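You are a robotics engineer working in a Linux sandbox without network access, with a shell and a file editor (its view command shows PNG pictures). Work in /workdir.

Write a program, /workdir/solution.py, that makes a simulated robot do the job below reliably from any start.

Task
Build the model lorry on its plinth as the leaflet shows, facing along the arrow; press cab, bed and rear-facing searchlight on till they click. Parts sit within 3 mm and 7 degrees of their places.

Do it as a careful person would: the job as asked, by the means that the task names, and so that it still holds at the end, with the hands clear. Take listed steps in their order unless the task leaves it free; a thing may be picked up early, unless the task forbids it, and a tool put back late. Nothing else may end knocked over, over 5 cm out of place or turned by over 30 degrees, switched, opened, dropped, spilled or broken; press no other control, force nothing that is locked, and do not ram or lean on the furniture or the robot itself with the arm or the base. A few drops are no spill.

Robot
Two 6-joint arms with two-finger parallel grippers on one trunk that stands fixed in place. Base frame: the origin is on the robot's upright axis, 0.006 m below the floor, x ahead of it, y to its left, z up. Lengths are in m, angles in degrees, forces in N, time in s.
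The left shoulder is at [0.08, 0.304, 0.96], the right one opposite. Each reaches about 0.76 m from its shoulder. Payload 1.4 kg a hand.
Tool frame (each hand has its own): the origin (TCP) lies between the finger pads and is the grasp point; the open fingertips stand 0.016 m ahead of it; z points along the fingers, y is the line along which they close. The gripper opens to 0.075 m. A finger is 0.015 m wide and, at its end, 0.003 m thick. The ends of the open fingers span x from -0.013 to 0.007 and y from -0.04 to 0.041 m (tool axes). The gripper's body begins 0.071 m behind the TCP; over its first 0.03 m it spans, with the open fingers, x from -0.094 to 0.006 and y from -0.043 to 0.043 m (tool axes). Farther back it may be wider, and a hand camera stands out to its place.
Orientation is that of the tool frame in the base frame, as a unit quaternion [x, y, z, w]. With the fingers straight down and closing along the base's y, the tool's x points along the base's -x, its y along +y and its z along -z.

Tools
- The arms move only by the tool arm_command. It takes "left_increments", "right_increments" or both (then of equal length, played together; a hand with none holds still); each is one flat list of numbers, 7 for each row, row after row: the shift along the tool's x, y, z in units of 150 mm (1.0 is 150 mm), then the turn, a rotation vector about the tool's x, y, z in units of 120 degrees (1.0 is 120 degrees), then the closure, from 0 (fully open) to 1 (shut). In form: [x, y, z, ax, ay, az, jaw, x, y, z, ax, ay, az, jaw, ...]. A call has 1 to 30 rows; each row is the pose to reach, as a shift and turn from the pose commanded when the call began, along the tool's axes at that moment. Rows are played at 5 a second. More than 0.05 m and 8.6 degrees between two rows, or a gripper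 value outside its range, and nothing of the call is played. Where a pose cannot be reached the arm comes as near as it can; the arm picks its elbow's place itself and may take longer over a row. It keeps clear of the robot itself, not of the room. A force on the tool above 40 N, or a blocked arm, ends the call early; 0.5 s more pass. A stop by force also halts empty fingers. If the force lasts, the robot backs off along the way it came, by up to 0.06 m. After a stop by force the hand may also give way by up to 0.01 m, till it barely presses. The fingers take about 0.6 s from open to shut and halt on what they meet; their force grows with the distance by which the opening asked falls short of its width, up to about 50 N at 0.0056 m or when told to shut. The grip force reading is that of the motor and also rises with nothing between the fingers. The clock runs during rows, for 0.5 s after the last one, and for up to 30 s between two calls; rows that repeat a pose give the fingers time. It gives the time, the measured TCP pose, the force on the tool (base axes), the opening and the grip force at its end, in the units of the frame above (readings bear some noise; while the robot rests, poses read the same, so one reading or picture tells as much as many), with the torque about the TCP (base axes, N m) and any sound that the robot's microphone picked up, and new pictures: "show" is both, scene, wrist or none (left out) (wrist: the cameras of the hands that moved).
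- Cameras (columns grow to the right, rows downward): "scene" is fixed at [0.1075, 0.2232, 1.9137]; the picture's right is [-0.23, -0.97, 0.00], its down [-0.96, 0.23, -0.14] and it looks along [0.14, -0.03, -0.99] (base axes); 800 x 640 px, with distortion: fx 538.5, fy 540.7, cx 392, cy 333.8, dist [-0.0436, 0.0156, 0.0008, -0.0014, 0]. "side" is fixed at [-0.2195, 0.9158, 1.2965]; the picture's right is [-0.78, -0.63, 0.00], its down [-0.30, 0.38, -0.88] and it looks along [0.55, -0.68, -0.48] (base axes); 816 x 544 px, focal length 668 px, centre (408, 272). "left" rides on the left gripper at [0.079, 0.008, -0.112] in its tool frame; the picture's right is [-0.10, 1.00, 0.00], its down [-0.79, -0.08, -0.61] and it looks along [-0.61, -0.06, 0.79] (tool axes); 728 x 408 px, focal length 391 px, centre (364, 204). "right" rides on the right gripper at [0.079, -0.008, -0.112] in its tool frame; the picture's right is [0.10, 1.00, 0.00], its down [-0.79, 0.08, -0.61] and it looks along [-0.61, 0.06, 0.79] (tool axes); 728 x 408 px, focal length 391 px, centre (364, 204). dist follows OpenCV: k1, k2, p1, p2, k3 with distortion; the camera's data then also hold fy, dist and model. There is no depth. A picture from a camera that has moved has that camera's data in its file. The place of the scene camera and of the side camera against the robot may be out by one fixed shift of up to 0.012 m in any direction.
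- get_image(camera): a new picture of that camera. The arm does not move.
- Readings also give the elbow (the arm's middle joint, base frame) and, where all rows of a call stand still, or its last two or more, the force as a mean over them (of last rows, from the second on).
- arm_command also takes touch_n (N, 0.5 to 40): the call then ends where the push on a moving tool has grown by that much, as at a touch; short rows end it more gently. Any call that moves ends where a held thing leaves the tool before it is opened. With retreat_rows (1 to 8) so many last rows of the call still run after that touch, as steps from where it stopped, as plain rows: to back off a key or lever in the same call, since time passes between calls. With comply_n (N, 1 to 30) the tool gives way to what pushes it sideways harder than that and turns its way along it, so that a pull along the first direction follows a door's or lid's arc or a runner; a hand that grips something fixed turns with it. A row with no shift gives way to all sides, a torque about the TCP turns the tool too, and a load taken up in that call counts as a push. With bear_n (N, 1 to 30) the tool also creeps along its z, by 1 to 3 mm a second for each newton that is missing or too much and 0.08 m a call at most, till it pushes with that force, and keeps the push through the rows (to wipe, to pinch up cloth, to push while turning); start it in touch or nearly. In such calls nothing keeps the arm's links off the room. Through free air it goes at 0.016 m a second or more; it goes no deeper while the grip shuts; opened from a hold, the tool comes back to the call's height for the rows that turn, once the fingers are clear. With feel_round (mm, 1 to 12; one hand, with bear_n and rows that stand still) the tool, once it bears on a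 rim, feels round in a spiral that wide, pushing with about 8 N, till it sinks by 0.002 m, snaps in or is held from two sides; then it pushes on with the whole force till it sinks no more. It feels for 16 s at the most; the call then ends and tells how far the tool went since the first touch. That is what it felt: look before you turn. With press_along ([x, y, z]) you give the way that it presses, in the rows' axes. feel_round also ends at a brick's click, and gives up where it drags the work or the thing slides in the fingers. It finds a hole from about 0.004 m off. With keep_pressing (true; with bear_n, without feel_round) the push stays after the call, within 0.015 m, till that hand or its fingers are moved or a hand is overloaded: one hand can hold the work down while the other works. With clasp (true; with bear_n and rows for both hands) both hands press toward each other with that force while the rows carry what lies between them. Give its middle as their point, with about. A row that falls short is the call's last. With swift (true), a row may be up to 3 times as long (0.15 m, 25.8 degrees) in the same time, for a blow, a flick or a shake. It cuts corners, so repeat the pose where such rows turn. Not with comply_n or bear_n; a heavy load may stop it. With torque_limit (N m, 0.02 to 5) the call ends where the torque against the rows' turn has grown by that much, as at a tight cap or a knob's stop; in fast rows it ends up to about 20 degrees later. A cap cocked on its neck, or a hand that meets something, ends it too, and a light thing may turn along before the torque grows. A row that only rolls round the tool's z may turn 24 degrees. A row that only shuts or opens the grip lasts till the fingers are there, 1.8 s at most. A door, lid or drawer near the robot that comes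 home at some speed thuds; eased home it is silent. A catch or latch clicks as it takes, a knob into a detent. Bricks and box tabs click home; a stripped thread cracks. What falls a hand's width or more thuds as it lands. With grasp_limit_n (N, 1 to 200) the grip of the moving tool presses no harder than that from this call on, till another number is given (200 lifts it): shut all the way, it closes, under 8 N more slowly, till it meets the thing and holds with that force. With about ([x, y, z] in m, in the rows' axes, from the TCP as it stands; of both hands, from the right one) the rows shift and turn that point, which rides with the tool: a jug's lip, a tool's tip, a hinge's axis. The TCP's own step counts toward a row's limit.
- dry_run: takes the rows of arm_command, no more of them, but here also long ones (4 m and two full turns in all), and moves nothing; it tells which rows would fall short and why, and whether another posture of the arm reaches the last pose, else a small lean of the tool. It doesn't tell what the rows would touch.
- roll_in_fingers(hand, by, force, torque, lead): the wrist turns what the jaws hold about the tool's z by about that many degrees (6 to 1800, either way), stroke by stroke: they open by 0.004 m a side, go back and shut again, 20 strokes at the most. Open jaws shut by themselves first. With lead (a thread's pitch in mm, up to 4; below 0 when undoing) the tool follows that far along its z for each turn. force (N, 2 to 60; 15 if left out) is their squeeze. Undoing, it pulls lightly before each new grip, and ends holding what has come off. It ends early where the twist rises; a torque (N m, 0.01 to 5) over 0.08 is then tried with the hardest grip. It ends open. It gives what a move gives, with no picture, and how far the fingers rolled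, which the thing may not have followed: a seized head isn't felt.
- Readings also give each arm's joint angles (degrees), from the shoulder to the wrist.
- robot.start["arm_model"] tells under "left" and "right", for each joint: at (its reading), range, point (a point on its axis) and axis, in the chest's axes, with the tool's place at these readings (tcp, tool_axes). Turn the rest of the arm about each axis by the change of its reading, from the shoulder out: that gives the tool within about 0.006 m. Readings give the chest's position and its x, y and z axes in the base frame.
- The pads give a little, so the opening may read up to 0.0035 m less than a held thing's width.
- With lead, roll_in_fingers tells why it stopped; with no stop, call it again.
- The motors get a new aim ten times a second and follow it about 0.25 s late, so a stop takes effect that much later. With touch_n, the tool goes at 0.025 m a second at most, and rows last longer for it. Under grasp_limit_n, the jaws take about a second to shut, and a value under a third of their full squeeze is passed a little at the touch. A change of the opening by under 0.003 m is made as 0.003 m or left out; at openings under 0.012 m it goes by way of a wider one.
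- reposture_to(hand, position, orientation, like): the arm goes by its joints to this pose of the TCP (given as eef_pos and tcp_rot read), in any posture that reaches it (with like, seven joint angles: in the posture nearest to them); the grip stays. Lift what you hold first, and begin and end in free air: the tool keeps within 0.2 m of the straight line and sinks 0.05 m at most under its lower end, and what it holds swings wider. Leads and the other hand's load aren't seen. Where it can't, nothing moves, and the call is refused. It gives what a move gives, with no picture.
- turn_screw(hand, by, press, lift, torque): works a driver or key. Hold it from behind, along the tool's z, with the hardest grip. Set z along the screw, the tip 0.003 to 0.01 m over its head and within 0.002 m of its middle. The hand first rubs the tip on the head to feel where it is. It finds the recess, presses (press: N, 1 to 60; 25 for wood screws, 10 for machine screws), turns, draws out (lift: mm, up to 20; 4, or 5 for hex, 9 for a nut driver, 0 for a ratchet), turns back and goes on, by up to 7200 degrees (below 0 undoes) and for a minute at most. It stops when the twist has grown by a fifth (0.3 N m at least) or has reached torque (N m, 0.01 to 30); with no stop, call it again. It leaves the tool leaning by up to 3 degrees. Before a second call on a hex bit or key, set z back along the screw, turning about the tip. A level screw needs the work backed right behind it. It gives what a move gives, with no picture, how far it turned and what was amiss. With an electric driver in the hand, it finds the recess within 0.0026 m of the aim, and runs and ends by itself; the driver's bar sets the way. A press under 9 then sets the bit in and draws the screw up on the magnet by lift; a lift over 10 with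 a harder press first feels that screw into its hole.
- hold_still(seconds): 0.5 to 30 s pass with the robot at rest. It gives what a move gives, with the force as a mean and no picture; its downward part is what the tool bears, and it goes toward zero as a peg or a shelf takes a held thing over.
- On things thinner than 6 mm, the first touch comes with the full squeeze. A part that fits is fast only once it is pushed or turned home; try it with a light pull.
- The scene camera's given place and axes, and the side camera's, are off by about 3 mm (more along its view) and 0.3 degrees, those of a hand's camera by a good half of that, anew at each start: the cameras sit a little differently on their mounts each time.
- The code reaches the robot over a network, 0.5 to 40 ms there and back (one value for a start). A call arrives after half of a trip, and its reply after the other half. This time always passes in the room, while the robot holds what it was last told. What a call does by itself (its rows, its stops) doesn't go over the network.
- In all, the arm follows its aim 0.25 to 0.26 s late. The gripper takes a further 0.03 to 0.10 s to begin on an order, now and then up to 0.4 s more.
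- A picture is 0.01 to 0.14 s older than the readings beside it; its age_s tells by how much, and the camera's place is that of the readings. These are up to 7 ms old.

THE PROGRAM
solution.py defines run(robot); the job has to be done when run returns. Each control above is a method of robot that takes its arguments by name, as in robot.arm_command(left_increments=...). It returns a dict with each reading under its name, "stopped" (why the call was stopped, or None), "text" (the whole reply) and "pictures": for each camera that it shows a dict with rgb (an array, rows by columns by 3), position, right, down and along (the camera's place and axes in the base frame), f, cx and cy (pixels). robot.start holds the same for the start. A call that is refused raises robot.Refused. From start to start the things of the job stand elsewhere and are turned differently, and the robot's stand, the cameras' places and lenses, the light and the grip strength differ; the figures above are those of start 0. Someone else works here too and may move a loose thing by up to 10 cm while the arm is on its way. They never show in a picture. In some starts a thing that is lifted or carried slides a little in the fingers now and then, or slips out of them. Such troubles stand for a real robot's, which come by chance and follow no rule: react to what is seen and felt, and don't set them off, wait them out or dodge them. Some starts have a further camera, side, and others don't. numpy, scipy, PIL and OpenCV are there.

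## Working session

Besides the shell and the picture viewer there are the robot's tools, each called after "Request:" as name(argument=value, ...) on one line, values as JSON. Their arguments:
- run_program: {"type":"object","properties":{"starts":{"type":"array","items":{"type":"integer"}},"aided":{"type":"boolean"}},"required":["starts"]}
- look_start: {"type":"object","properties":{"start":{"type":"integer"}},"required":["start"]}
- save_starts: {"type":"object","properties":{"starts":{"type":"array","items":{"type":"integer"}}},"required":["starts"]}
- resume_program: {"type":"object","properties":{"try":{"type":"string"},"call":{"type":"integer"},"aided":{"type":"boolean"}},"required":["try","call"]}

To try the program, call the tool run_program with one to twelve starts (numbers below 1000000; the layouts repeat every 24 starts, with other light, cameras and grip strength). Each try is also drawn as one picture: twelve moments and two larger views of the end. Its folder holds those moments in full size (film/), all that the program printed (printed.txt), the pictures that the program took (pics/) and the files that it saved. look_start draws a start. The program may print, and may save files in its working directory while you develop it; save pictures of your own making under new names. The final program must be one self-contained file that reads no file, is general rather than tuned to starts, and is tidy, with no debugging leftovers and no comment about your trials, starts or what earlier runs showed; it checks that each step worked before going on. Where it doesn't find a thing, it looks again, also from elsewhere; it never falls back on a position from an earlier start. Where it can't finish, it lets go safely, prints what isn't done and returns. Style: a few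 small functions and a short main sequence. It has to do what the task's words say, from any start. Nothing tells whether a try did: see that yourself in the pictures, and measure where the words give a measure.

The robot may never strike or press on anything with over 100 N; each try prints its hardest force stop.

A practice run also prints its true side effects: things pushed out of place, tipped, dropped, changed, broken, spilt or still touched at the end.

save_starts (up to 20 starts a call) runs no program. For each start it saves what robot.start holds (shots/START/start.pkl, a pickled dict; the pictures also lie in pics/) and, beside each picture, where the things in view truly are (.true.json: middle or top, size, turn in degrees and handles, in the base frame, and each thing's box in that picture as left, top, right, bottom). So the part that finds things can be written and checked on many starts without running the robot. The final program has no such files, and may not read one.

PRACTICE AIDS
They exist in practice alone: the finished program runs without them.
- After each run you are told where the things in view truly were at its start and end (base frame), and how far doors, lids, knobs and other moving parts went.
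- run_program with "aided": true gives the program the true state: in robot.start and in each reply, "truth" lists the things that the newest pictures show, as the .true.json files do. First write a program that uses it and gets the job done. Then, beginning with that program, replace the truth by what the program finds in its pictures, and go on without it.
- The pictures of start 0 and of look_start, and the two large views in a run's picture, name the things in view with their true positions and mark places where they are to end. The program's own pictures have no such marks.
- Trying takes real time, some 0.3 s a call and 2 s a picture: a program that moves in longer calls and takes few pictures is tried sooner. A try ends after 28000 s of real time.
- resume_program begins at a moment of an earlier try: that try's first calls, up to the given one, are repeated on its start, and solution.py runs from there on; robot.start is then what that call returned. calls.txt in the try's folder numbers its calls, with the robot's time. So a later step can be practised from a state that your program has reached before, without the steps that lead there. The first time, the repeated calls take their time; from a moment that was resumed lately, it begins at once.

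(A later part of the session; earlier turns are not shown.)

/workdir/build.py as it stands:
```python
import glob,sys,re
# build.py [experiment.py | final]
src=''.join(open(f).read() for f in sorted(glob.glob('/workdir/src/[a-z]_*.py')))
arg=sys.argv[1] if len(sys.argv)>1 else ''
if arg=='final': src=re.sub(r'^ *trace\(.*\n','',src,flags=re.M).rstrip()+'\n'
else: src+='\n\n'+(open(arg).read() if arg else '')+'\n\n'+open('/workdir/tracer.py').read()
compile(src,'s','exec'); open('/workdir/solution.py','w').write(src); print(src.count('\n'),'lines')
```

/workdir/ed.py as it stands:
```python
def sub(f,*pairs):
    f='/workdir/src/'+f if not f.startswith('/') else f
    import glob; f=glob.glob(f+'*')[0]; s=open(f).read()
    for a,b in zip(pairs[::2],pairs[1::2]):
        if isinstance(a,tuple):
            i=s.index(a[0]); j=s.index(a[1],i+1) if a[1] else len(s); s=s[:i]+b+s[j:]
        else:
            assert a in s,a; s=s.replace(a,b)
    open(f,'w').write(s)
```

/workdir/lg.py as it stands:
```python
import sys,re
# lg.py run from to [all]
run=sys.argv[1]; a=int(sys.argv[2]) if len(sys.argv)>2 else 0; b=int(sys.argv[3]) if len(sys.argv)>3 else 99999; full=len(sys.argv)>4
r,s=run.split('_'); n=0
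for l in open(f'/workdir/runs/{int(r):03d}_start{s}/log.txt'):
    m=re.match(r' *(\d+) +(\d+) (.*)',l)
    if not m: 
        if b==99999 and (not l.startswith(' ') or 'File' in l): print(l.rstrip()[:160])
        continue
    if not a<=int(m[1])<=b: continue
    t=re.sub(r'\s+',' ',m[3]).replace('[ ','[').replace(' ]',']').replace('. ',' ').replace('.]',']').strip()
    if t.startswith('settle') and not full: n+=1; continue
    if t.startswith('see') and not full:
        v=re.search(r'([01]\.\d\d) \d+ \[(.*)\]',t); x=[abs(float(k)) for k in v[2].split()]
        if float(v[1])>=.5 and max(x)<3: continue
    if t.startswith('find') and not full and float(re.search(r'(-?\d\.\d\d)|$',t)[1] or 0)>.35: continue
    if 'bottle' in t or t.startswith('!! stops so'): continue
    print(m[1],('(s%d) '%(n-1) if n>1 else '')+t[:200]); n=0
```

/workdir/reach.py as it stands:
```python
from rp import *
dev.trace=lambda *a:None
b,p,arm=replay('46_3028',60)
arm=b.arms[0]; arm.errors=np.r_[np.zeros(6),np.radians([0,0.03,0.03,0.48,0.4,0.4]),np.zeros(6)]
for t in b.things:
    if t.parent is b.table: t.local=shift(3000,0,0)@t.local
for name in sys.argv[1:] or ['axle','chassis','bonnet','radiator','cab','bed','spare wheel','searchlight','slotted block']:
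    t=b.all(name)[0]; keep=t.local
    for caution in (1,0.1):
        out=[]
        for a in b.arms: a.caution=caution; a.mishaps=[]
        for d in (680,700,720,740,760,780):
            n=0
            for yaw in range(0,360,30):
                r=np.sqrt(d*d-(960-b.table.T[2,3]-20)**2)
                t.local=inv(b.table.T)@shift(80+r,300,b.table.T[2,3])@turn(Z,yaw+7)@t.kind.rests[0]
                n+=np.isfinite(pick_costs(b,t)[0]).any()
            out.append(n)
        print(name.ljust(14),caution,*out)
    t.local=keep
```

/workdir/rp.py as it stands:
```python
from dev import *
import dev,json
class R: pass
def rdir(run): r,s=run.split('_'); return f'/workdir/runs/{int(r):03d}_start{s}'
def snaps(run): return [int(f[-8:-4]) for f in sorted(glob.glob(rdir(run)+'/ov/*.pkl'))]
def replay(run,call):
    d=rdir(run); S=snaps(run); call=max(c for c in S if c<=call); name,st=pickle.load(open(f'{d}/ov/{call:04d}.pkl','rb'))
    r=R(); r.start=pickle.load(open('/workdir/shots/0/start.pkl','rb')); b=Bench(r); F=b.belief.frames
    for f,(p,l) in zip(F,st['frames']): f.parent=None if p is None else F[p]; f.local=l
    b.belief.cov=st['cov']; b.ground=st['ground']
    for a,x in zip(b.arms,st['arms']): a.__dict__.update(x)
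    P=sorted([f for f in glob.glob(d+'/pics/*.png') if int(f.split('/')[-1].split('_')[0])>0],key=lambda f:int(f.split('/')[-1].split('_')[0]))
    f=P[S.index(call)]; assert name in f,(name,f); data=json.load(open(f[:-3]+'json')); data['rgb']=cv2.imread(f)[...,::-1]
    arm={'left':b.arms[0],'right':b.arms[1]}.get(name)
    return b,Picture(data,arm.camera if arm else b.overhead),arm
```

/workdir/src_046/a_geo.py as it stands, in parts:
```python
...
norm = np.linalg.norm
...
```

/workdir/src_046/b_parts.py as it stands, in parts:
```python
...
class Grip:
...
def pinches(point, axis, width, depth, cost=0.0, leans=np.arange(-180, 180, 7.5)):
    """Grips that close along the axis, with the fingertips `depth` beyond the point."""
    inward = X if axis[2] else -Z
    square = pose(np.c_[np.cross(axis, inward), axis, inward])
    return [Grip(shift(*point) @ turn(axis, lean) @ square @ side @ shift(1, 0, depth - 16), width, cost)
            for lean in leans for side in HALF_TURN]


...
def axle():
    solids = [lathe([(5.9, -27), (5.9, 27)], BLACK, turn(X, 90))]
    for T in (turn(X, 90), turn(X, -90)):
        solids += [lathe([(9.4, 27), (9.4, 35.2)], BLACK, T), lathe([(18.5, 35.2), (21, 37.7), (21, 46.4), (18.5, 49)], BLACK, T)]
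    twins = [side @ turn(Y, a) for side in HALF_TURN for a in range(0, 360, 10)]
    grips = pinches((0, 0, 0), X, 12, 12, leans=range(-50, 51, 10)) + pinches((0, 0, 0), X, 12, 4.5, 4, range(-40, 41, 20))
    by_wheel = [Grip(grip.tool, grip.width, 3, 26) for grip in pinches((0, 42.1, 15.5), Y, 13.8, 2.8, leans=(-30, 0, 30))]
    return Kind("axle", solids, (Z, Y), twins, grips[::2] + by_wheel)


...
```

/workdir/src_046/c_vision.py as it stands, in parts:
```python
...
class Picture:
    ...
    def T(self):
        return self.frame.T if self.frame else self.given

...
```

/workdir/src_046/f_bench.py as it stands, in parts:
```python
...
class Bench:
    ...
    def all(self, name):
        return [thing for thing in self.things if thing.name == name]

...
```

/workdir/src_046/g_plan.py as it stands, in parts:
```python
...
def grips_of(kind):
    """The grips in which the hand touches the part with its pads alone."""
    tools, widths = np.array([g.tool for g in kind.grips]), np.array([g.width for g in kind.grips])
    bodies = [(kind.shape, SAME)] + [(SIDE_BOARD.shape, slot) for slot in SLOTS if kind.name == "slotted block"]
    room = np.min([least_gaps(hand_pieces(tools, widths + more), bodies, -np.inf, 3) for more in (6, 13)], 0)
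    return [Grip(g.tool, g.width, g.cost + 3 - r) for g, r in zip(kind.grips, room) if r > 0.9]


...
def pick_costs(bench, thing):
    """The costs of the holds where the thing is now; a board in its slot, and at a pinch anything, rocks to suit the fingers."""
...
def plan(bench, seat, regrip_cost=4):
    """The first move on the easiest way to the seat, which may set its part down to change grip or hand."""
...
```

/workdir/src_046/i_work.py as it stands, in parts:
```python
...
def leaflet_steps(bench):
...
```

```bash
cd /workdir && cat src/i_work.py src/z_main.py
```

```text
# ---------------------------------------------------------------- handling the parts

PADS = np.array([-1, 0, 10])
SLIDE = spread((4, 0.1, 4), (0.5, 8, 0.4))
SEARCH_OFFSETS = [(0, 0), (0, 0), (0, 0.9), (0, -0.9), (0.9, 0), (-0.9, 0), (0, 0)]


class Seat:
    """Where a part belongs on its carrier, and how it gets there.

    It enters `depth` above its place, by an opening of half length `span` that lies `foot` above its own
    origin, and has to be aimed within about `within` along and across the carrier. Next to a close neighbour
    it comes down ahead (`aside` 1) or behind (-1). One that `snaps` is pressed on till it clicks.
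    A board may enter at a slant, and slides upright once it is let go.
    """

    def __init__(self, name, carrier, local, depth, span, foot=0.0, within=(0.55, 0.55), aside=0, snaps=False, part=None):
        self.name, self.carrier, self.local, self.depth, self.span = name, carrier, local, depth, span
        self.foot, self.within, self.aside, self.snaps = foot, within, aside, snaps
        self.part, self.clicked, self.earlier = part, False, []
        self.slants = [rocked(angle, -12) for angle in range(-15, 16, 3)] if "board" in name else [SAME]

    @property
    def T(self):
        return self.carrier.T @ self.local

    @property
    def miss(self):
        """The step from the seat to its part, in the carrier's axes."""
        return between(self.local, inv(self.carrier.T) @ self.part.like(self.T))

    def holds(self, mm, degrees, sideways=0):
        """Whether the part is this near, with more leeway sideways; till it has clicked, it rests a little higher."""
        miss = self.miss
        high = miss[2] - np.clip(miss[2], 0, 3) * (self.snaps and not self.clicked)
        return norm(miss[:2]) < mm + sideways and abs(high) < mm and np.degrees(norm(miss[3:])) < degrees

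    @property
    def filled(self):
        return self.part.parent is self.carrier and self.holds(20, 15)

    @property
    def done(self):
        return self.filled and (self.clicked or not self.snaps)

    def outlook(self, bench):
        """What each hold will cost at the pick and at the seat, once the parts before this one are on."""
        with supposing({seat.part: (seat.carrier, seat.local) for seat in self.earlier}):
            return pick_costs(bench, self.part)[0], seat_costs(bench, self)[0]

    def effort(self, first, last):
        """The cost of the easiest way here; a board does not stand by itself for a change of grip."""
        return np.minimum((first + last).min(-1), first.min(-1) + last.min() + (np.inf if "board" in self.name else 10))


def leaflet_steps(bench):
    base, frame, bed_ = bench["plinth"], bench["chassis"], bench["bed"]
    seats = [*[Seat("axle", base, shift(x, 0.4, 21), 1.5, 30, -21, (0.6, 0.6)) for x in (AXLES[0], AXLES[2], AXLES[1])],
             Seat("chassis", base, shift(0, 0, 40.4), 12, 80, -25, (0.7, 0.7)),
             Seat("bonnet", frame, shift(75.9), 8.1, 20),
             Seat("radiator", frame, shift(107.4), 8.1, 20, aside=1),
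             Seat("cab", frame, shift(28.3), 8.1, 20, aside=-1, snaps=True),
             Seat("bed", frame, shift(-59.3), 8.1, 30, aside=-1, snaps=True),
             Seat("spare wheel", bed_, shift(-18.55, 0, 23.1), 18.4, 3, -7),
             *[Seat("side board", bed_, shift(2.85, y, 30.1), 16, 50, -14, (0.9, 0.6), aside=-1) for y in both(40.25)],
             Seat("tail board", bed_, shift(-54, 0, 30.1) @ turn(Z, 90), 16, 33, -14, (0.6, 0.9)),
             Seat("searchlight", bed_, shift(23.65, 0, 32), 8.3, 12, snaps=True)]
    for k, seat in enumerate(seats):
        seat.earlier = seats[:k]
        left = [thing for thing in bench.all(seat.name) if all(thing is not other.part for other in seats)]
        seat.part = min(left, key=lambda thing: norm(thing.centre - apply(base.T, seat.local[:3, 3])))
    return seats


def table_seat(bench, part, T):
    return Seat(part.name, bench.table, inv(bench.table.T) @ T, 0, 40, within=(4, 4), part=part)


def backward(tool):
    """Directions in which open fingers can leave a part."""
    return [-(tool @ turn(Y, angle))[:3, 2] for angle in (0, 30, -30)]


def tolerance(mm, degrees, axes=SAME):
    return np.linalg.inv(np.sqrt(spread(mm, degrees))) @ np.kron(np.eye(2), axes[:3, :3].T)


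def about_pads(part, cov):
    """The uncertainty of a held part that may move so much about the finger pads."""
    carry = lever(part.local[:3, 3] - PADS)
    return carry @ cov @ carry.T


def find_held(bench, picture, part):
    """Searches for a part that does not show where it was in the fingers; one that has moved far needs a new grip."""
    arm, before, search = part.parent, part.T, Search(picture, *bench.group(part))
    pads, axes = arm.T @ shift(*PADS), np.kron(np.eye(2), arm.T[:3, :3])
    doubt = axes @ SLIDE @ axes.T + bench.belief.relative(part, picture.frame)[1]
    guesses = [search.climb(pads @ turn(Y, swing) @ inv(pads) @ before, 3 * doubt, 200)[0] for swing in range(-75, 76, 15)]
    T, score = max((search.polish(guess, doubt / 2) for guess in guesses), key=lambda guess: guess[1])
    trace("HELD", part.name, score, search.polish(before, doubt / 20)[1], between(inv(arm.T) @ before, inv(arm.T) @ T) * DEG)
    if score > max(search.polish(before, doubt / 20)[1] + 0.2, 0.25):
        part.attach(arm, T, SLIDE / 4)
        bench.see(picture, part)
        if max(apart(before, part.like(before))) > 12:
            raise Trouble(f"the {part.name} has slid in the fingers")


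def see_held(bench, picture, part):
    """Measures how a part sits in the fingers, with the camera of either hand."""
    arm, slide = part.parent, about_pads(part, SLIDE)
    if arm.gap < 1:
        raise Trouble(f"the {part.name} slipped out")
    own = picture.frame is arm.camera
    part.loosen(own * about_pads(part, spread((0.15, 0.02, 0.15), (0.05, 0.4, 0.05))))
    if bench.see(picture, part, {part: slide} if own else {part: slide / 2, arm: ARM_DOUBT}) is False:
        find_held(bench, picture, part)


def pick(bench, part, move):
    """Takes a part from where it lies, or by way of the other hand."""
    arm = move.arm
    if move.offer:
        pick(bench, part, move.offer)
        travel(bench, move.offer.arm, joints_for(move.offer.arm.base, move.offer.end @ move.offer.grip.tool))
        grasp(bench, part, move, part.like(move.start))
        let_go(bench, move.offer.arm)
        park(bench, move.offer.arm)
    else:
        park(bench, bench.other(arm))
        grasp(bench, part, move, move.start)
        arm.glide(way_out(bench, arm, arm.T, [Z]), 5)
    see_held(bench, bench.snap(arm), part)


def grasp(bench, part, move, start):
    """Brings the open fingers round a part, watching it on the way, and shuts them."""
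    arm, hold = move.arm, inv(part.T) @ start @ move.grip.tool
    arm.opening = roomy_opening(bench, arm, part.T @ hold, move.grip.opening)
    arm.open_to(arm.opening)
    outside = way_out(bench, arm, part.T @ hold, backward(part.T @ hold))
    travel(bench, arm, joints_for(arm.base, outside))
    for goal, mm in ((inv(part.T) @ outside, (3, 2, 5)), (hold, (2, 1.5, 2)), (hold, (1.8, 1.2, 1.8))):
        picture, before = bench.snap(arm), part.T
        if part.parent is bench.block:
            bench.see(picture, bench.block)
            part.loosen(SLOT_PLAY / 4)
        if bench.see(picture, part, least=0.3) is False or apart(before, part.T)[0] > 10:
            raise Trouble(f"the {part.name} is not where it was")
        if apart(arm.T, part.T @ goal)[0] > 8:
            arm.glide(shift(0, 0, 1.5) @ part.T @ goal, 6)
        arm.settle(part.T @ goal, tolerance(mm, (2, 2.5, 2), arm.T), 10)
    if apart(arm.T, part.T @ hold)[0] > 7:
        raise Trouble(f"the fingers do not get round the {part.name}")
    arm.opening = move.grip.opening
    arm.open_to(move.grip.width + 3)
    arm.open_to(0)
    trace("gripped", arm.gap, move.grip.width, between(hold, inv(part.T) @ arm.T) * DEG)
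    if not -4 < arm.gap - move.grip.width < 3:
        raise Trouble(f"the grip on the {part.name} failed")
    planned = move.grip.tool @ shift(*PADS)
    slid = between(SAME, inv(planned) @ inv(part.like(arm.T @ inv(move.grip.tool))) @ arm.T @ shift(*PADS)) * (1, 0, 1, 0, 1, 0)
    part.attach(arm, arm.T @ shift(*PADS) @ inv(planned @ nudged(SAME, slid)), 0)
    part.loosen(about_pads(part, spread((0.6, 0.15, 0.6), (0.3, 1.2, 0.25))))
    part.astray = False


def see_carrier(bench, arm, seat, picture):
    """Measures what a part is to sit on; the lorry has a little play on its plinth."""
    if seat.carrier is bench.table:
        return None
    doubts = {arm: 2 * ARM_DOUBT}
    if seat.carrier in (bench["chassis"], bench["bed"]):
        play = spread((0.3, 0.25, 0.02), (0.02, 0.02, 0.12))
        bench["chassis"].loosen(play)
        doubts[bench["chassis"]] = 50 * play
    return bench.see(picture, seat.carrier, doubts)


def measure(bench, eyes, seat):
    """Sees the held part and its carrier together, with the camera of its own hand and of the one that watches."""
    part, holder = seat.part, seat.part.parent
    for arm in eyes:
        picture = bench.snap(arm)
        if arm is holder:
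            see_held(bench, picture, part)
        see_carrier(bench, arm, seat, picture)
        if arm is not holder:
            see_held(bench, picture, part)


def hover(arm, seat, tool, height=3.5, laxity=1):
    """Settles above the seat's entry, on the arc by which the shoulder will lower the part."""
    entry = shift(0, 0, seat.depth) @ tool
    foot = seat.T[:3, 3] + (seat.depth + seat.foot) * Z
    arc = arm.jacobian(arm.joints, foot)[:3, 1]
    shear = np.eye(6)
    shear[:2, 2] = -arc[:2] / arc[2]
    tilt, within = min(2.2, 90 / seat.part.shape.hull.radius), np.multiply(seat.within, laxity)
    weights = tolerance((*within, 2.2), (tilt, tilt, np.degrees(within.min() / seat.span)), seat.carrier.T)
    return arm.settle(shift(*height * arc / arc[2]) @ entry, weights @ shear @ lever(foot - entry[:3, 3]))


def push(force, sway=0.0):
    """Forces that grow to a downward push and then sway round."""
    rising = [(0, 0, -force * k / 4) for k in (0, 0.5, 1, 2, 3, 4)]
    circling = [(sway * np.cos(a), sway * np.sin(a), -force) for a in np.arange(8 if sway else 0) * np.pi / 4]
    return np.array(rising + circling + rising[-1:])


def lower(arm, seat, tool):
    """Lowers the hovering part, shakes it where it catches, and pushes it lightly once it has entered."""
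    trace("hover", seat.miss * DEG)
    arm.sink(seat.miss[2] - seat.depth + 3.5)
    for _ in range(3):
        if seat.miss[2] > seat.depth + 1:
            arm.sink(4)
    trace("sunk", seat.miss * DEG)
    if seat.miss[2] > max(seat.depth - 2.5, 1):
        arm.sink(5, 24 if seat.depth > 2 else 0)
        trace("shaken", seat.miss * DEG)
    for force in (5, 7):
        if 1.5 < seat.miss[2] < seat.depth - 0.5:
            arm.bear(tool, push(force, 1.5))
            trace("bore", seat.miss * DEG)


def insert(bench, arm, seat, end):
    """Carries the part over its seat and lowers it in, anew where it lands on the rim; returns the arms that look on."""
    part, eyes = seat.part, [arm]
    slant, twin = min(itertools.product(seat.slants, part.kind.twins), key=lambda way: apart(seat.T @ way[0] @ way[1], end)[1])

    def tool(x=0.0, y=0.0, z=0.0):
        return shift(*seat.carrier.T[:3, :3] @ (x, y, z)) @ seat.T @ slant @ twin @ inv(part.local)

    travel(bench, arm, joints_for(arm.base, way_out(bench, arm, tool(8 * seat.aside, 0, seat.depth), [Z])))
    if seat.depth:
        eyes = post_watcher(bench, arm, tool(z=seat.depth + 4), [part, seat.carrier], apply(seat.T, (seat.depth + seat.foot) * Z))
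    measure(bench, eyes, seat)
    if clearance(bench, arm, joints_for(arm.base, tool()[None]), arm.gap, [part, *bench.on(part), *bench.arms])[0] < -5:
        raise Trouble(f"the grip on the {part.name} leaves the hand no room")
    if seat.aside:
        arm.glide(tool(8 * seat.aside, 0, seat.depth + 8), 5)
        measure(bench, eyes, seat)
        hover(arm, seat, tool(3 * seat.aside), 5, 2)
    for attempt, (x, y) in enumerate(SEARCH_OFFSETS):
        if attempt or not seat.aside:
            arm.glide(tool(seat.aside, 0, seat.depth + 7), 5)
        for _ in range(4):
            measure(bench, eyes, seat)
            if not hover(arm, seat, tool(x + 0.3 * seat.aside, y)):
                break
        clicks = arm.clicks
        lower(arm, seat, tool())
        measure(bench, eyes, seat)
        trace("LOWERED", part.name, attempt, seat.miss * DEG)
        if seat.snaps and arm.clicks == clicks and (seat.holds(2.5, 6) or norm(seat.miss[:2]) < 1.3) and not press(arm):
            arm.relax()
            measure(bench, eyes, seat)
            trace("UNCLICKED", seat.miss * DEG)
        seat.clicked = bool(seat.snaps) and arm.clicks > clicks
        entered = apart(slant, SAME)[1] > 1 and seat.miss[2] < seat.depth - 4 and norm(seat.miss[:2]) < 5
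        if seat.clicked or entered or seat.holds(2.5, 6) or (not seat.depth and (attempt or seat.miss[2] < 3)):
            return eyes
    raise Trouble(f"the {part.name} does not go in")


def press(arm):
    """Pushes down harder and harder, as far as the wrist can, till a click is heard."""
    before, start = arm.clicks, arm.T
    for low, high in itertools.pairwise(np.linspace(4, arm.strength(start), 8)):
        arm.bear(shift(0, 0, -0.5) @ arm.T, np.linspace(low, high, 4)[:, None] * -Z)
        trace("pressed", high, between(start, arm.T) * DEG, _D.last[arm.side + "_wrist_force"])
        if arm.clicks > before or apart(start, arm.T)[0] > 9:
            break
    return arm.clicks > before


def press_again(bench, seat):
    """Takes a stronger grip on a part that sits in its seat but has not clicked, and presses it on."""
    move = plan_press(bench, seat.part)
    arm, clicks = move.arm, move.arm.clicks
    park(bench, bench.other(arm))
    grasp(bench, seat.part, move, move.start)
    arm.bear(seat.T @ inv(seat.part.local), push(7, 1.5))
    seat.clicked = arm.clicks > clicks or press(arm)
    if not seat.clicked:
        raise Trouble(f"the {seat.name} does not click and has to come off again")
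    let_go(bench, arm)
    check(bench, [arm], seat)


def let_go(bench, arm):
    """Opens the fingers as far as they were before the grip and takes the hand clear."""
    arm.relax()
    for part in bench.on(arm):
        part.attach(bench.table, part.T, spread(1, 2))
    arm.open_to(min(arm.gap + 4, arm.opening))
    arm.open_to(arm.opening and roomy_opening(bench, arm, arm.T, arm.opening))
    arm.glide(way_out(bench, arm, arm.T, backward(arm.T) + [Z]), 5)


def check(bench, eyes, seat):
    """Looks whether the part sits in its seat, and if so makes it one with its carrier."""
    part, seen = seat.part, []
    for arm in eyes:
        picture = bench.snap(arm)
        seen.append([see_carrier(bench, arm, seat, picture), bench.see(picture, part, {part: PLACE_DOUBT + spread((0, 0, 5), 3)})])
    trace("PLACED", part.name, seen, "lorry", (bench["chassis"].parent is bench["plinth"]) and between(SAME, bench["chassis"].local)[[0, 1, 5]] * (1, 1, 57.3), seat.miss * DEG)
    if seat.clicked or (any(map(all, seen)) and seat.holds(2.7, 6.5, 1.5 * (seat.depth > 2))):
        snug = seat.clicked if seat.snaps else seat.carrier is bench["chassis"]
        part.attach(seat.carrier, seat.T if snug else part.T, spread(0.2, 0.3))


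def set_aside(bench, arm, part):
    """Puts a held part down: a board in its slot if the grip allows, anything else on bare table or else just above it."""
    hold = arm, Grip(inv(part.local), arm.gap, 0)
    arm.glide(way_out(bench, arm, arm.T, [Z]), 5)
    park(bench, bench.other(arm))
    slot = [Seat(part.name, bench.block, bench.slots[part], 9.3, 30, -14, (3, 0.7), part=part)] if part in bench.slots else []
    free = [T for T, cost in zip(*free_places(bench, part)) if cost < 4]
    for seats in filter(None, [slot, *([table_seat(bench, part, shift(0, 0, rise) @ T) for T in free] for rise in (0, 6, 15, 40))]):
        places = np.array([seat.T for seat in seats])[:, None] @ part.kind.twins
        (cost,), (end,) = grip_costs(bench, part, places.reshape(-1, 4, 4), [hold])
        if np.isfinite(cost):
            insert(bench, arm, min(seats, key=lambda seat: min(sum(apart(seat.T @ twin, end)) for twin in part.kind.twins)), end)
            part.astray = True
            return let_go(bench, arm)
    raise Trouble(f"no place to put the {part.name} down")


def free_hands(bench):
    """After a mishap, empties the hands and takes them clear of things."""
    for arm in sorted(bench.arms, key=lambda arm: len(bench.on(arm))):
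        for part in bench.on(arm):
            arm.relax()
            if arm.gap < 1:
                part.lose()
            else:
                set_aside(bench, arm, part)
        if clearance(bench, arm, arm.joints[None], arm.gap)[0] < 10:
            let_go(bench, arm)


def carry_over(bench, thing, move):
    """Moves a thing from one place on the table to another."""
    thing.home = thing.home or table_seat(bench, thing, thing.T)
    pick(bench, thing, move)
    if bench.on(thing):
        carry_low(bench, move.arm, way_out(bench, move.arm, move.end @ inv(thing.local), [Z]))
    insert(bench, move.arm, table_seat(bench, thing, move.end), move.end)
    let_go(bench, move.arm)


def bring(bench, seat):
    """Moves the part into its seat, or to where it can be gripped better."""
    move = plan(bench, seat)
    if not move.final or seat.carrier is bench.table:
        return carry_over(bench, seat.part, move)
    pick(bench, seat.part, move)
    eyes = insert(bench, move.arm, seat, move.end)
    let_go(bench, move.arm)
    check(bench, eyes, seat)
    park(bench, bench.other(move.arm))


def review(bench, seats):
    """Looks whether the parts that sit loose and uncovered are still in their seats; any other has to be seen to again."""
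    covered = bench.all("axle") if bench["chassis"].parent is bench["plinth"] else []
    loose = [seat for seat in seats if seat.filled and not (seat.clicked or seat.part in covered or bench.on(seat.part))]
    bench.in_doubt, parts = False, [seat.part for seat in loose]
    if loose:
        arm, picture = look_at(bench, np.concatenate([part.corners for part in parts]), 260, without=parts)
        for seat in loose:
            see_carrier(bench, arm, seat, picture)
            if bench.see(picture, seat.part, least=0.3) is False or not seat.holds(3.5, 8, 1.5):
                trace("REVIEWED", seat.name, seat.miss * DEG)
                seat.part.attach(bench.table, seat.part.T, spread(1, 2))


def advance(bench, goal):
    """Does whatever comes next on the way to a seat, going by where the parts are seen; returns whether that seat is done."""
    seats = [*goal.earlier, goal]
    if bench.in_doubt:
        with contextlib.suppress(Trouble):
            review(bench, goal.earlier)
    seat = next((seat for seat in seats if not seat.done), goal)
    if not seat.filled:
        survey(bench)
        arm = inspect(bench, seat.part)
        if seat.depth and seat.holds(12, 20):
            check(bench, [arm], seat)
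    if not seat.filled:
        bring(bench, seat)
    if seat.filled and not seat.done:
        press_again(bench, seat)
    return all(seat.done for seat in seats)


def awkward(bench, thing, seats):
    """Whether the block stands where its boards are hard to fit from, or a part where the lorry will hem it in."""
    if thing is bench.block:
        return any(seat.effort(*seat.outlook(bench)) > 21 for seat in seats)
    return seats[0].outlook(bench)[0].min() > pick_costs(bench, thing)[0].min() + 6


def make_handy(bench, thing, seats):
    """Moves a thing to a better place on the table, if it needs one to go on to these seats."""
    survey(bench)
    inspect(bench, thing)
    if awkward(bench, thing, seats):
        carry_over(bench, thing, plan_shift(bench, thing, seats))
    return True


def persist(bench, step, *details, tries=10):
    """Repeats a step, through mishaps, till it reports success; returns whether it did."""
    for arm in bench.arms:
        arm.caution, arm.mishaps = 1, []
    for _ in range(tries):
        try:
            free_hands(bench)
            if step(bench, *details):
                return True
        except (Trouble, bench.robot.Refused, ValueError, IndexError, cv2.error) as trouble:
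            trace("TROUBLE", trouble)
            print(f"Setback: {trouble}")
            bench.in_doubt = True
            for arm in bench.arms:
                arm.mishaps.append(arm.T)
    return False


def clear_plinth(bench, seats):
    """Sees to the parts that lie close to the plinth while they are still easy to reach."""
    base = bench["plinth"]
    for seat in seats[4:]:
        if seat.part.parent is bench.table and base.shape.hull.box_distance(apply(inv(base.T), seat.part.corners)).min() < 60:
            persist(bench, make_handy, seat.part, [seat], tries=3)


def build(bench, seats):
    """Mounts the parts in their order, as far as that works.

    Of the two side boards, a standing one goes before a fallen one. Their block ends where it stood.
    """
    boards = [seat for seat in seats if "board" in seat.name]
    for seat in seats:
        if seat is boards[0]:
            persist(bench, make_handy, bench.block, boards, tries=7)
            if abs(seat.part.T[2, 2]) < 0.9:
                seat.part, boards[1].part = boards[1].part, seat.part
        if not persist(bench, advance, seat):
            break
    else:
        bench.in_doubt = True
        persist(bench, advance, seats[-1])
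    if bench.block.home and not persist(bench, advance, bench.block.home):
        print("Not done: putting the slotted block back")


def clear_hands(bench):
    """Leaves both hands empty and away from the table."""
    if not persist(bench, lambda _: True, tries=3):
        for arm in bench.arms:
            for part in bench.on(arm):
                with contextlib.suppress(Trouble, bench.robot.Refused):
                    arm.glide(shift(0, 0, -drop_height(bench, part)) @ arm.T, 5)
                with contextlib.suppress(Trouble, bench.robot.Refused):
                    let_go(bench, arm)
    for arm in bench.arms:
        persist(bench, park, arm, tries=2)


def drop_height(bench, part):
    """How far a held part is above whatever lies under it."""
    drops = np.arange(0, 400, 2)
    poses = np.array([shift(0, 0, -drop) @ part.T for drop in drops])
    gaps = least_gaps([(skin_of(part.kind), poses, 0)], bench.bodies([part, *bench.on(part), *bench.arms]), bench.table.T[2, 3], 5)
    return drops[(gaps < 0.5).argmax()]


def run(robot):
    bench = Bench(robot)
    if persist(bench, get_ready, tries=3):
        seats = leaflet_steps(bench)
        clear_plinth(bench, seats)
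        build(bench, seats)
        undone = [seat.name for seat in seats if not seat.done]
    else:
        undone = ["the whole lorry"]
    clear_hands(bench)
    print("Not done: " + ", ".join(undone) if undone else "The lorry is built.")
```

```bash
cd /workdir && cat > /tmp/x.py <<'EOF'
from ed import *
sub('b_', """    by_wheel = [Grip(grip.tool, grip.width, 3, 26) for grip in pinches((0, 42.1, 15.5), Y, 13.8, 2.8, leans=(-30, 0, 30))]
""", """    grips += pinches((0, 42.1, 0), X, 42, 4, 7, (-60, -45, -30, 0, 30, 45, 60))
    by_wheel = [Grip(grip.tool, grip.width, 3, 26) for grip in pinches((0, 42.1, 15.5), Y, 13.8, 2.8, leans=(-30, 0, 30))]
""")
EOF
python3 - < /tmp/x.py && python3 build.py && cat dev.py && time python3 reach.py axle && python3 lg.py 46_3028 140 175 | cut -c1-220 | head -40
```

```text
2336 lines
import os
os.environ['OPENBLAS_NUM_THREADS']='1'
import glob,pickle,sys,time
from mont import mont
for f in sorted(glob.glob('/workdir/src/[a-y]_*.py')): exec(compile(open(f).read(),f,'exec'))
np.set_printoptions(precision=2,suppress=True,linewidth=170)
def load(run): return pickle.load(open(sorted(glob.glob(f'/workdir/runs/{run}*/log.pkl'),key=len)[0],'rb'))
def overlay(p,bodies,others=(),scale=3,crop=True,flip=True,pad=25,size=None):
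    pts,n,c=outline(p,list(bodies),list(others),most=1500); uv=p.project(pts)
    H,W=p.rgb.shape[:2]
    if crop and len(uv): x0,y0=np.maximum(uv.min(0)-pad,0).astype(int); x1,y1=np.minimum(uv.max(0)+pad,[W,H]).astype(int)
    else: x0,y0,x1,y1=0,0,W,H
    if size: scale=min(size[0]/(x1-x0),size[1]/(y1-y0))
    im=cv2.resize(np.clip(np.maximum(p.rgb[y0:y1,x0:x1,::-1],0)**.8*215,0,255).astype(np.uint8),None,fx=scale,fy=scale,interpolation=cv2.INTER_CUBIC)
    for u,v in (uv-[x0,y0]+.5)*scale-.5: cv2.circle(im,(int(round(u*8)),int(round(v*8))),5,(0,0,255),-1,cv2.LINE_AA,3)
    return im[::-1,::-1].copy() if flip else im

def trace(*a): pass
DEG=np.array([1,1,1,57.3,57.3,57.3])
axle           1 12 12 12 12 4 0
axle           0.1 12 12 12 12 10 2
141 LOWERED axle 0 [-0 0.6 0.1 0.2 0.6 -0.1]
147 PLACED axle [[True, True], [True, True]] lorry False [-0.3 0.5 0.1 0.1 0.5 0.1]
154 TROUBLE no way to bring the axle to its place
167 TROUBLE no way to bring the axle to its place
real	0m47.030s
user	0m44.030s
sys	0m0.220s
```

```bash
cd /workdir && cat > /tmp/x.py <<'EOF'
from rp import *
dev.trace=lambda *a:print(a[0],a[2] if len(a)>2 else '')
b,p,arm=replay('46_3028',154)
seats=leaflet_steps(b)
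for t in b.all('axle'): print(t.T[:3,3], t.parent is b.table, t.T[:3,1])
print(b.table.T[2,3])
t=[t for t in b.all('axle') if t.parent is b.table]
t=max(t,key=lambda t:t.T[0,3])
s=[s for s in seats if s.name=='axle' and not any(np.linalg.norm(a.T[:3,3]-s.T[:3,3])<10 for a in b.all('axle'))][0]
s.part=t
print([(g.width,round(g.cost,1)) for g in grips_of(t.kind)])
for c in (1,.6,.36,.2,.1,.05):
    for a in b.arms: a.caution=c; a.mishaps=[]
    f=pick_costs(b,t)[0]; print(c,f.min(), np.linalg.norm(t.T[:3,3]-b.arms[0].base))
    try: m=plan(b,s); print(m.final,m.grip.width)
    except Trouble as e: print(e)
EOF
python3 - < /tmp/x.py
```

```text
note {'stopped': None, 'text': 'time: 0.0\nleft_eef_pos: [0.2849, 0.3619, 1.027]\nleft_tcp_rot: [0.007, 1.0, 0.004, 0.0]\nleft_wrist_force: [0.1, 1.0, -0.7]\nleft_torque: [0.01, -0.03, -0.05]\nleft_finger_gap: 0.0749\nleft_grip_force: 0.1\nleft_joint angles: [-12.5, 1.4, 0.0, 92.4, 86.0, 90.5, -13.3]\nleft_elbow: [0.086, 0.3059, 1.224]\nright_eef_pos: [0.3111, -0.3648, 0.96]\nright_tcp_rot: [0.005, 1.0, 0.0, -0.01]\nright_wrist_force: [0.5, -0.4, 0.6]\nright_torque: [-0.03, -0.03, 0.01]\nright_finger_gap: 0.0749\nright_grip_force: 0.0\nright_joint angles: [-12.3, 7.7, 0.0, 101.1, 72.3, 90.3, -11.7]\nright_elbow: [0.114, -0.3121, 1.2221]\nchest position: [-0.0001, 0.0, 0.9599]\nchest axes: [[1.0, 0.0, 0.0], [0.0, 1.0, 0.0], [0.0, 0.0, 1.0]]', 'time': 0.0, 'left_eef_pos': [0.2849, 0.3619, 1.027], 'left_tcp_rot': [0.007, 1.0, 0.004, 0.0], 'left_wrist_force': [0.1, 1.0, -0.7], 'left_torque': [0.01, -0.03, -0.05], 'left_finger_gap': 0.0749, 'left_grip_force': 0.1, 'left_joint angles': [-12.5, 1.4, 0.0, 92.4, 86.0, 90.5, -13.3], 'left_elbow': [0.086, 0.3059, 1.224], 'right_eef_pos': [0.3111, -0.3648, 0.96], 'right_tcp_rot': [0.005, 1.0, 0.0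, -0.01], 'right_wrist_force': [0.5, -0.4, 0.6], 'right_torque': [-0.03, -0.03, 0.01], 'right_finger_gap': 0.0749, 'right_grip_force': 0.0, 'right_joint angles': [-12.3, 7.7, 0.0, 101.1, 72.3, 90.3, -11.7], 'right_elbow': [0.114, -0.3121, 1.2221], 'chest position': [-0.0001, 0.0, 0.9599], 'chest axes': [[1.0, 0.0, 0.0], [0.0, 1.0, 0.0], [0.0, 0.0, 1.0]], 'pictures': {'scene': {'position': array([0.11, 0.22, 1.91]), 'right': array([-0.23, -0.97,  0.  ]), 'down': array([-0.96,  0.23, -0.14]), 'along': array([ 0.14, -0.03, -0.99]), 'f': 538.5, 'cx': 392.0, 'cy': 333.8, 'fy': 540.7, 'dist': array([-0.04,  0.02,  0.  , -0.  ,  0.  ]), 'model': 'radial', 'age_s': 0.033, 'rgb': array([[[165, 160, 151],
        [167, 160, 152],
        [168, 162, 154],
        ...,
        [ 30,  27,  22],
        [ 31,  29,  24],
        [ 32,  29,  24]],

       [[165, 160, 151],
        [167, 161, 152],
        [169, 162, 153],
        ...,
        [128, 124, 117],
        [128, 124, 119],
        [128, 123, 117]],

       [[165, 160, 150],
        [166, 161, 151],
        [167, 161, 152],
        ...,
        [130, 125, 117],
        [128, 123, 116],
        [129, 124, 118]],

       ...,

       [[134, 128, 120],
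        [133, 129, 120],
        [135, 130, 121],
        ...,
        [182, 153, 126],
        [176, 147, 120],
        [171, 141, 114]],

       [[134, 129, 120],
        [134, 129, 121],
        [134, 131, 122],
        ...,
        [185, 156, 130],
        [185, 156, 129],
        [183, 154, 126]],

       [[133, 127, 119],
        [134, 129, 120],
        [134, 129, 120],
        ...,
        [186, 157, 131],
        [183, 155, 128],
        [185, 156, 130]]], shape=(640, 800, 3), dtype=uint8)}, 'right': {'position': array([ 0.23, -0.37,  1.07]), 'right': array([-0.09,  1.  ,  0.  ]), 'down': array([0.8 , 0.07, 0.6 ]), 'along': array([ 0.59,  0.05, -0.8 ]), 'f': 390.8, 'cx': 364.0, 'cy': 204.0, 'age_s': 0.048, 'rgb': array([[[179, 181, 179],
        [173, 171, 170],
        [172, 170, 169],
        ...,
        [166, 170, 172],
        [164, 167, 169],
        [158, 161, 163]],

       [[175, 174, 174],
        [174, 171, 172],
        [173, 171, 171],
        ...,
        [167, 168, 172],
        [166, 167, 171],
        [161, 161, 165]],

       [[169, 169, 169],
        [173, 171, 173],
        [176, 173, 174],
        ...,
        [166, 168, 171],
        [166, 167, 171],
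        [162, 163, 166]],

       ...,

       [[135, 131, 130],
        [139, 137, 133],
        [140, 136, 132],
        ...,
        [197, 198, 200],
        [193, 196, 197],
        [190, 194, 194]],

       [[131, 130, 128],
        [136, 136, 131],
        [139, 136, 132],
        ...,
        [195, 194, 197],
        [190, 192, 194],
        [189, 192, 195]],

       [[134, 134, 131],
        [137, 136, 133],
        [140, 138, 135],
        ...,
        [198, 199, 202],
        [196, 197, 201],
        [196, 198, 199]]], shape=(408, 728, 3), dtype=uint8)}, 'left': {'position': array([0.21, 0.37, 1.14]), 'right': array([0.11, 0.99, 0.01]), 'down': array([ 0.79, -0.09,  0.61]), 'along': array([ 0.61, -0.06, -0.79]), 'f': 390.8, 'cx': 364.0, 'cy': 204.0, 'age_s': 0.041, 'rgb': array([[[157, 157, 156],
        [168, 168, 167],
        [169, 168, 167],
        ...,
        [196, 199, 198],
        [197, 200, 200],
        [201, 204, 204]],

       [[172, 171, 171],
        [169, 169, 167],
        [167, 168, 165],
        ...,
        [197, 200, 200],
        [196, 199, 200],
        [200, 202, 203]],

       [[173, 174, 172],
        [170, 170, 169],
        [169, 169, 168],
        ...,
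        [196, 199, 199],
        [198, 200, 201],
        [200, 202, 204]],

       ...,

       [[121, 116, 109],
        [122, 117, 110],
        [122, 117, 108],
        ...,
        [133, 128, 120],
        [133, 128, 120],
        [132, 127, 119]],

       [[121, 117, 108],
        [123, 117, 109],
        [121, 116, 108],
        ...,
        [132, 127, 119],
        [134, 128, 120],
        [132, 127, 119]],

       [[120, 115, 106],
        [121, 116, 108],
        [122, 117, 109],
        ...,
        [133, 128, 120],
        [133, 127, 120],
        [121, 116, 109]]], shape=(408, 728, 3), dtype=uint8)}, 'side': {'position': array([-0.22,  0.92,  1.3 ]), 'right': array([-0.78, -0.63,  0.  ]), 'down': array([-0.3 ,  0.38, -0.88]), 'along': array([ 0.55, -0.68, -0.48]), 'f': 668.0, 'cx': 408.0, 'cy': 272.0, 'age_s': 0.052, 'rgb': array([[[167, 163, 156],
        [180, 176, 169],
        [185, 180, 173],
        ...,
        [ 66,  65,  68],
        [ 66,  65,  68],
        [ 67,  68,  70]],

       [[172, 168, 161],
        [180, 177, 170],
        [184, 180, 172],
        ...,
        [ 65,  65,  68],
        [ 67,  67,  69],
        [ 70,  69,  71]],

       [[178, 174, 169],
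        [183, 179, 174],
        [183, 180, 173],
        ...,
        [ 65,  65,  68],
        [ 66,  66,  68],
        [ 73,  72,  74]],

       ...,

       [[231, 228, 225],
        [230, 227, 224],
        [230, 227, 224],
        ...,
        [199, 192, 186],
        [200, 194, 187],
        [200, 193, 188]],

       [[232, 228, 226],
        [231, 228, 225],
        [230, 227, 223],
        ...,
        [200, 192, 187],
        [200, 193, 186],
        [199, 193, 187]],

       [[232, 228, 228],
        [233, 228, 227],
        [231, 228, 224],
        ...,
        [200, 194, 189],
        [200, 194, 188],
        [202, 196, 189]]], shape=(544, 816, 3), dtype=uint8)}}, 'arm_model': {'left': {'at': [-12.52, 1.45, 0.0, 92.41, 86.02, 90.52, -13.29], 'range': [[-148.0, 173.0], [-88.0, 118.0], [0.0, 0.0], [2.0, 175.0], [-88.0, 88.0], [2.0, 178.0], [-118.0, 118.0]], 'point': [[0.06, 0.3, -0.0409], [0.0795, 0.3043, 0.0], [0.0795, 0.3043, 0.0], [0.086, 0.3058, 0.2639], [0.3286, 0.3596, 0.3073], [0.3673, 0.3682, 0.2334], [0.3288, 0.36, 0.198]], 'axis': [[0.0, 0.0, -1.0], [-0.2168, 0.9762, 0.0], [0.0, 0.0, 0.0], [-0.2168, 0.9762, 0.0], [-0.2168, 0.9762, 0.0], [0.9762, 0.2168, 0.0021], [-0.0001, -0.0093, 1.0]], 'slides': [False, False, False, False, False, False, False], 'tcp': [0.2848, 0.3618, 0.067], 'tool_axes': [[-0.9999, 0.0134, 0.0], [0.0134, 0.9999, 0.0093], [0.0001, 0.0093, -1.0]]}, 'right': {'at': [-12.32, 7.74, 0.0, 101.12, 72.27, 90.27, -11.72], 'range': [[-148.0, 173.0], [-88.0, 118.0], [0.0, 0.0], [2.0, 175.0], [-88.0, 88.0], [2.0, 178.0], [-118.0, 118.0]], 'point': [[0.06, -0.3, -0.0409], [0.0795, -0.3042, 0.0], [0.0795, -0.3042, 0.0], [0.1143, -0.3118, 0.2616], [0.3598, -0.3655, 0.2392], [0.3969, -0.3736, 0.1644], [0.3576, -0.3652, 0.1299]], 'axis': [[0.0, 0.0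, 1.0], [0.2134, 0.977, 0.0], [0.0, 0.0, 0.0], [0.2134, 0.977, 0.0], [0.2134, 0.977, 0.0], [-0.9768, 0.2134, 0.0198], [-0.0203, -0.0003, -0.9998]], 'slides': [False, False, False, False, False, False, False], 'tcp': [0.311, -0.3648, -0.0002], 'tool_axes': [[-0.9997, 0.0105, 0.0203], [0.0105, 0.9999, -0.0005], [-0.0203, -0.0003, -0.9998]]}}}
note {'stopped': None, 'text': 'time: 0.0\nleft_eef_pos: [0.2849, 0.3619, 1.027]\nleft_tcp_rot: [0.007, 1.0, 0.004, 0.0]\nleft_wrist_force: [0.1, 1.0, -0.7]\nleft_torque: [0.01, -0.03, -0.05]\nleft_finger_gap: 0.0749\nleft_grip_force: 0.1\nleft_joint angles: [-12.5, 1.4, 0.0, 92.4, 86.0, 90.5, -13.3]\nleft_elbow: [0.086, 0.3059, 1.224]\nright_eef_pos: [0.3111, -0.3648, 0.96]\nright_tcp_rot: [0.005, 1.0, 0.0, -0.01]\nright_wrist_force: [0.5, -0.4, 0.6]\nright_torque: [-0.03, -0.03, 0.01]\nright_finger_gap: 0.0749\nright_grip_force: 0.0\nright_joint angles: [-12.3, 7.7, 0.0, 101.1, 72.3, 90.3, -11.7]\nright_elbow: [0.114, -0.3121, 1.2221]\nchest position: [-0.0001, 0.0, 0.9599]\nchest axes: [[1.0, 0.0, 0.0], [0.0, 1.0, 0.0], [0.0, 0.0, 1.0]]', 'time': 0.0, 'left_eef_pos': [0.2849, 0.3619, 1.027], 'left_tcp_rot': [0.007, 1.0, 0.004, 0.0], 'left_wrist_force': [0.1, 1.0, -0.7], 'left_torque': [0.01, -0.03, -0.05], 'left_finger_gap': 0.0749, 'left_grip_force': 0.1, 'left_joint angles': [-12.5, 1.4, 0.0, 92.4, 86.0, 90.5, -13.3], 'left_elbow': [0.086, 0.3059, 1.224], 'right_eef_pos': [0.3111, -0.3648, 0.96], 'right_tcp_rot': [0.005, 1.0, 0.0, -0.01], 'right_wrist_force': [0.5, -0.4, 0.6], 'right_torque': [-0.03, -0.03, 0.01], 'right_finger_gap': 0.0749, 'right_grip_force': 0.0, 'right_joint angles': [-12.3, 7.7, 0.0, 101.1, 72.3, 90.3, -11.7], 'right_elbow': [0.114, -0.3121, 1.2221], 'chest position': [-0.0001, 0.0, 0.9599], 'chest axes': [[1.0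, 0.0, 0.0], [0.0, 1.0, 0.0], [0.0, 0.0, 1.0]], 'pictures': {'scene': {'position': array([0.11, 0.22, 1.91]), 'right': array([-0.23, -0.97,  0.  ]), 'down': array([-0.96,  0.23, -0.14]), 'along': array([ 0.14, -0.03, -0.99]), 'f': 538.5, 'cx': 392.0, 'cy': 333.8, 'fy': 540.7, 'dist': array([-0.04,  0.02,  0.  , -0.  ,  0.  ]), 'model': 'radial', 'age_s': 0.033, 'rgb': array([[[165, 160, 151],
        [167, 160, 152],
        [168, 162, 154],
        ...,
        [ 30,  27,  22],
        [ 31,  29,  24],
        [ 32,  29,  24]],

       [[165, 160, 151],
        [167, 161, 152],
        [169, 162, 153],
        ...,
        [128, 124, 117],
        [128, 124, 119],
        [128, 123, 117]],

       [[165, 160, 150],
        [166, 161, 151],
        [167, 161, 152],
        ...,
        [130, 125, 117],
        [128, 123, 116],
        [129, 124, 118]],

       ...,

       [[134, 128, 120],
        [133, 129, 120],
        [135, 130, 121],
        ...,
        [182, 153, 126],
        [176, 147, 120],
        [171, 141, 114]],

       [[134, 129, 120],
        [134, 129, 121],
        [134, 131, 122],
        ...,
        [185, 156, 130],
        [185, 156, 129],
        [183, 154, 126]],

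       [[133, 127, 119],
        [134, 129, 120],
        [134, 129, 120],
        ...,
        [186, 157, 131],
        [183, 155, 128],
        [185, 156, 130]]], shape=(640, 800, 3), dtype=uint8)}, 'right': {'position': array([ 0.23, -0.37,  1.07]), 'right': array([-0.09,  1.  ,  0.  ]), 'down': array([0.8 , 0.07, 0.6 ]), 'along': array([ 0.59,  0.05, -0.8 ]), 'f': 390.8, 'cx': 364.0, 'cy': 204.0, 'age_s': 0.048, 'rgb': array([[[179, 181, 179],
        [173, 171, 170],
        [172, 170, 169],
        ...,
        [166, 170, 172],
        [164, 167, 169],
        [158, 161, 163]],

       [[175, 174, 174],
        [174, 171, 172],
        [173, 171, 171],
        ...,
        [167, 168, 172],
        [166, 167, 171],
        [161, 161, 165]],

       [[169, 169, 169],
        [173, 171, 173],
        [176, 173, 174],
        ...,
        [166, 168, 171],
        [166, 167, 171],
        [162, 163, 166]],

       ...,

       [[135, 131, 130],
        [139, 137, 133],
        [140, 136, 132],
        ...,
        [197, 198, 200],
        [193, 196, 197],
        [190, 194, 194]],

       [[131, 130, 128],
        [136, 136, 131],
        [139, 136, 132],
        ...,
        [195, 194, 197],
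        [190, 192, 194],
        [189, 192, 195]],

       [[134, 134, 131],
        [137, 136, 133],
        [140, 138, 135],
        ...,
        [198, 199, 202],
        [196, 197, 201],
        [196, 198, 199]]], shape=(408, 728, 3), dtype=uint8)}, 'left': {'position': array([0.21, 0.37, 1.14]), 'right': array([0.11, 0.99, 0.01]), 'down': array([ 0.79, -0.09,  0.61]), 'along': array([ 0.61, -0.06, -0.79]), 'f': 390.8, 'cx': 364.0, 'cy': 204.0, 'age_s': 0.041, 'rgb': array([[[157, 157, 156],
        [168, 168, 167],
        [169, 168, 167],
        ...,
        [196, 199, 198],
        [197, 200, 200],
        [201, 204, 204]],

       [[172, 171, 171],
        [169, 169, 167],
        [167, 168, 165],
        ...,
        [197, 200, 200],
        [196, 199, 200],
        [200, 202, 203]],

       [[173, 174, 172],
        [170, 170, 169],
        [169, 169, 168],
        ...,
        [196, 199, 199],
        [198, 200, 201],
        [200, 202, 204]],

       ...,

       [[121, 116, 109],
        [122, 117, 110],
        [122, 117, 108],
        ...,
        [133, 128, 120],
        [133, 128, 120],
        [132, 127, 119]],

       [[121, 117, 108],
        [123, 117, 109],
        [121, 116, 108],
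        ...,
        [132, 127, 119],
        [134, 128, 120],
        [132, 127, 119]],

       [[120, 115, 106],
        [121, 116, 108],
        [122, 117, 109],
        ...,
        [133, 128, 120],
        [133, 127, 120],
        [121, 116, 109]]], shape=(408, 728, 3), dtype=uint8)}, 'side': {'position': array([-0.22,  0.92,  1.3 ]), 'right': array([-0.78, -0.63,  0.  ]), 'down': array([-0.3 ,  0.38, -0.88]), 'along': array([ 0.55, -0.68, -0.48]), 'f': 668.0, 'cx': 408.0, 'cy': 272.0, 'age_s': 0.052, 'rgb': array([[[167, 163, 156],
        [180, 176, 169],
        [185, 180, 173],
        ...,
        [ 66,  65,  68],
        [ 66,  65,  68],
        [ 67,  68,  70]],

       [[172, 168, 161],
        [180, 177, 170],
        [184, 180, 172],
        ...,
        [ 65,  65,  68],
        [ 67,  67,  69],
        [ 70,  69,  71]],

       [[178, 174, 169],
        [183, 179, 174],
        [183, 180, 173],
        ...,
        [ 65,  65,  68],
        [ 66,  66,  68],
        [ 73,  72,  74]],

       ...,

       [[231, 228, 225],
        [230, 227, 224],
        [230, 227, 224],
        ...,
        [199, 192, 186],
        [200, 194, 187],
        [200, 193, 188]],

       [[232, 228, 226],
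        [231, 228, 225],
        [230, 227, 223],
        ...,
        [200, 192, 187],
        [200, 193, 186],
        [199, 193, 187]],

       [[232, 228, 228],
        [233, 228, 227],
        [231, 228, 224],
        ...,
        [200, 194, 189],
        [200, 194, 188],
        [202, 196, 189]]], shape=(544, 816, 3), dtype=uint8)}}, 'arm_model': {'left': {'at': [-12.52, 1.45, 0.0, 92.41, 86.02, 90.52, -13.29], 'range': [[-148.0, 173.0], [-88.0, 118.0], [0.0, 0.0], [2.0, 175.0], [-88.0, 88.0], [2.0, 178.0], [-118.0, 118.0]], 'point': [[0.06, 0.3, -0.0409], [0.0795, 0.3043, 0.0], [0.0795, 0.3043, 0.0], [0.086, 0.3058, 0.2639], [0.3286, 0.3596, 0.3073], [0.3673, 0.3682, 0.2334], [0.3288, 0.36, 0.198]], 'axis': [[0.0, 0.0, -1.0], [-0.2168, 0.9762, 0.0], [0.0, 0.0, 0.0], [-0.2168, 0.9762, 0.0], [-0.2168, 0.9762, 0.0], [0.9762, 0.2168, 0.0021], [-0.0001, -0.0093, 1.0]], 'slides': [False, False, False, False, False, False, False], 'tcp': [0.2848, 0.3618, 0.067], 'tool_axes': [[-0.9999, 0.0134, 0.0], [0.0134, 0.9999, 0.0093], [0.0001, 0.0093, -1.0]]}, 'right': {'at': [-12.32, 7.74, 0.0, 101.12, 72.27, 90.27, -11.72], 'range': [[-148.0, 173.0], [-88.0, 118.0], [0.0, 0.0], [2.0, 175.0], [-88.0, 88.0], [2.0, 178.0], [-118.0, 118.0]], 'point': [[0.06, -0.3, -0.0409], [0.0795, -0.3042, 0.0], [0.0795, -0.3042, 0.0], [0.1143, -0.3118, 0.2616], [0.3598, -0.3655, 0.2392], [0.3969, -0.3736, 0.1644], [0.3576, -0.3652, 0.1299]], 'axis': [[0.0, 0.0, 1.0], [0.2134, 0.977, 0.0], [0.0, 0.0, 0.0], [0.2134, 0.977, 0.0], [0.2134, 0.977, 0.0], [-0.9768, 0.2134, 0.0198], [-0.0203, -0.0003, -0.9998]], 'slides': [False, False, False, False, False, False, False], 'tcp': [0.311, -0.3648, -0.0002], 'tool_axes': [[-0.9997, 0.0105, 0.0203], [0.0105, 0.9999, -0.0005], [-0.0203, -0.0003, -0.9998]]}}}
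[563.31  -6.79 766.53] False [-0.98  0.19  0.  ]
[ 532.31 -166.6   766.12] False [-0.98  0.19  0.01]
[748.91 237.08 753.4 ] True [-0.12 -0.99  0.01]
732.3847085878018
[(12, np.float64(0.0)), (12, np.float64(0.0)), (12, np.float64(0.0)), (12, np.float64(0.0)), (12, np.float64(0.0)), (12, np.float64(0.0)), (12, np.float64(0.9)), (12, np.float64(4.0)), (12, np.float64(4.0)), (12, np.float64(4.0)), (42, np.float64(7.0)), (42, np.float64(7.0)), (42, np.float64(7.0)), (42, np.float64(7.0)), (42, np.float64(7.0)), (13.8, np.float64(4.6)), (13.8, np.float64(4.6)), (13.8, np.float64(3.0)), (13.8, np.float64(3.0)), (13.8, np.float64(4.6)), (13.8, np.float64(4.6))]
1 7.951911025771316 721.9689006881076
plan 16.291558765976504
True 13.8
0.6 7.6504907189444085 721.9689006881076
plan 15.606099436843895
True 13.8
0.36 7.5126538827399045 721.9689006881076
plan 15.316239638048042
True 13.8
0.2 7.4335126183199245 721.9689006881076
plan 15.155256077670304
True 13.8
0.1 7.388332426226463 721.9689006881076
plan 15.064954216620302
True 13.8
0.05 7.366847913793386 721.9689006881076
plan 15.022396890916998
True 13.8
```

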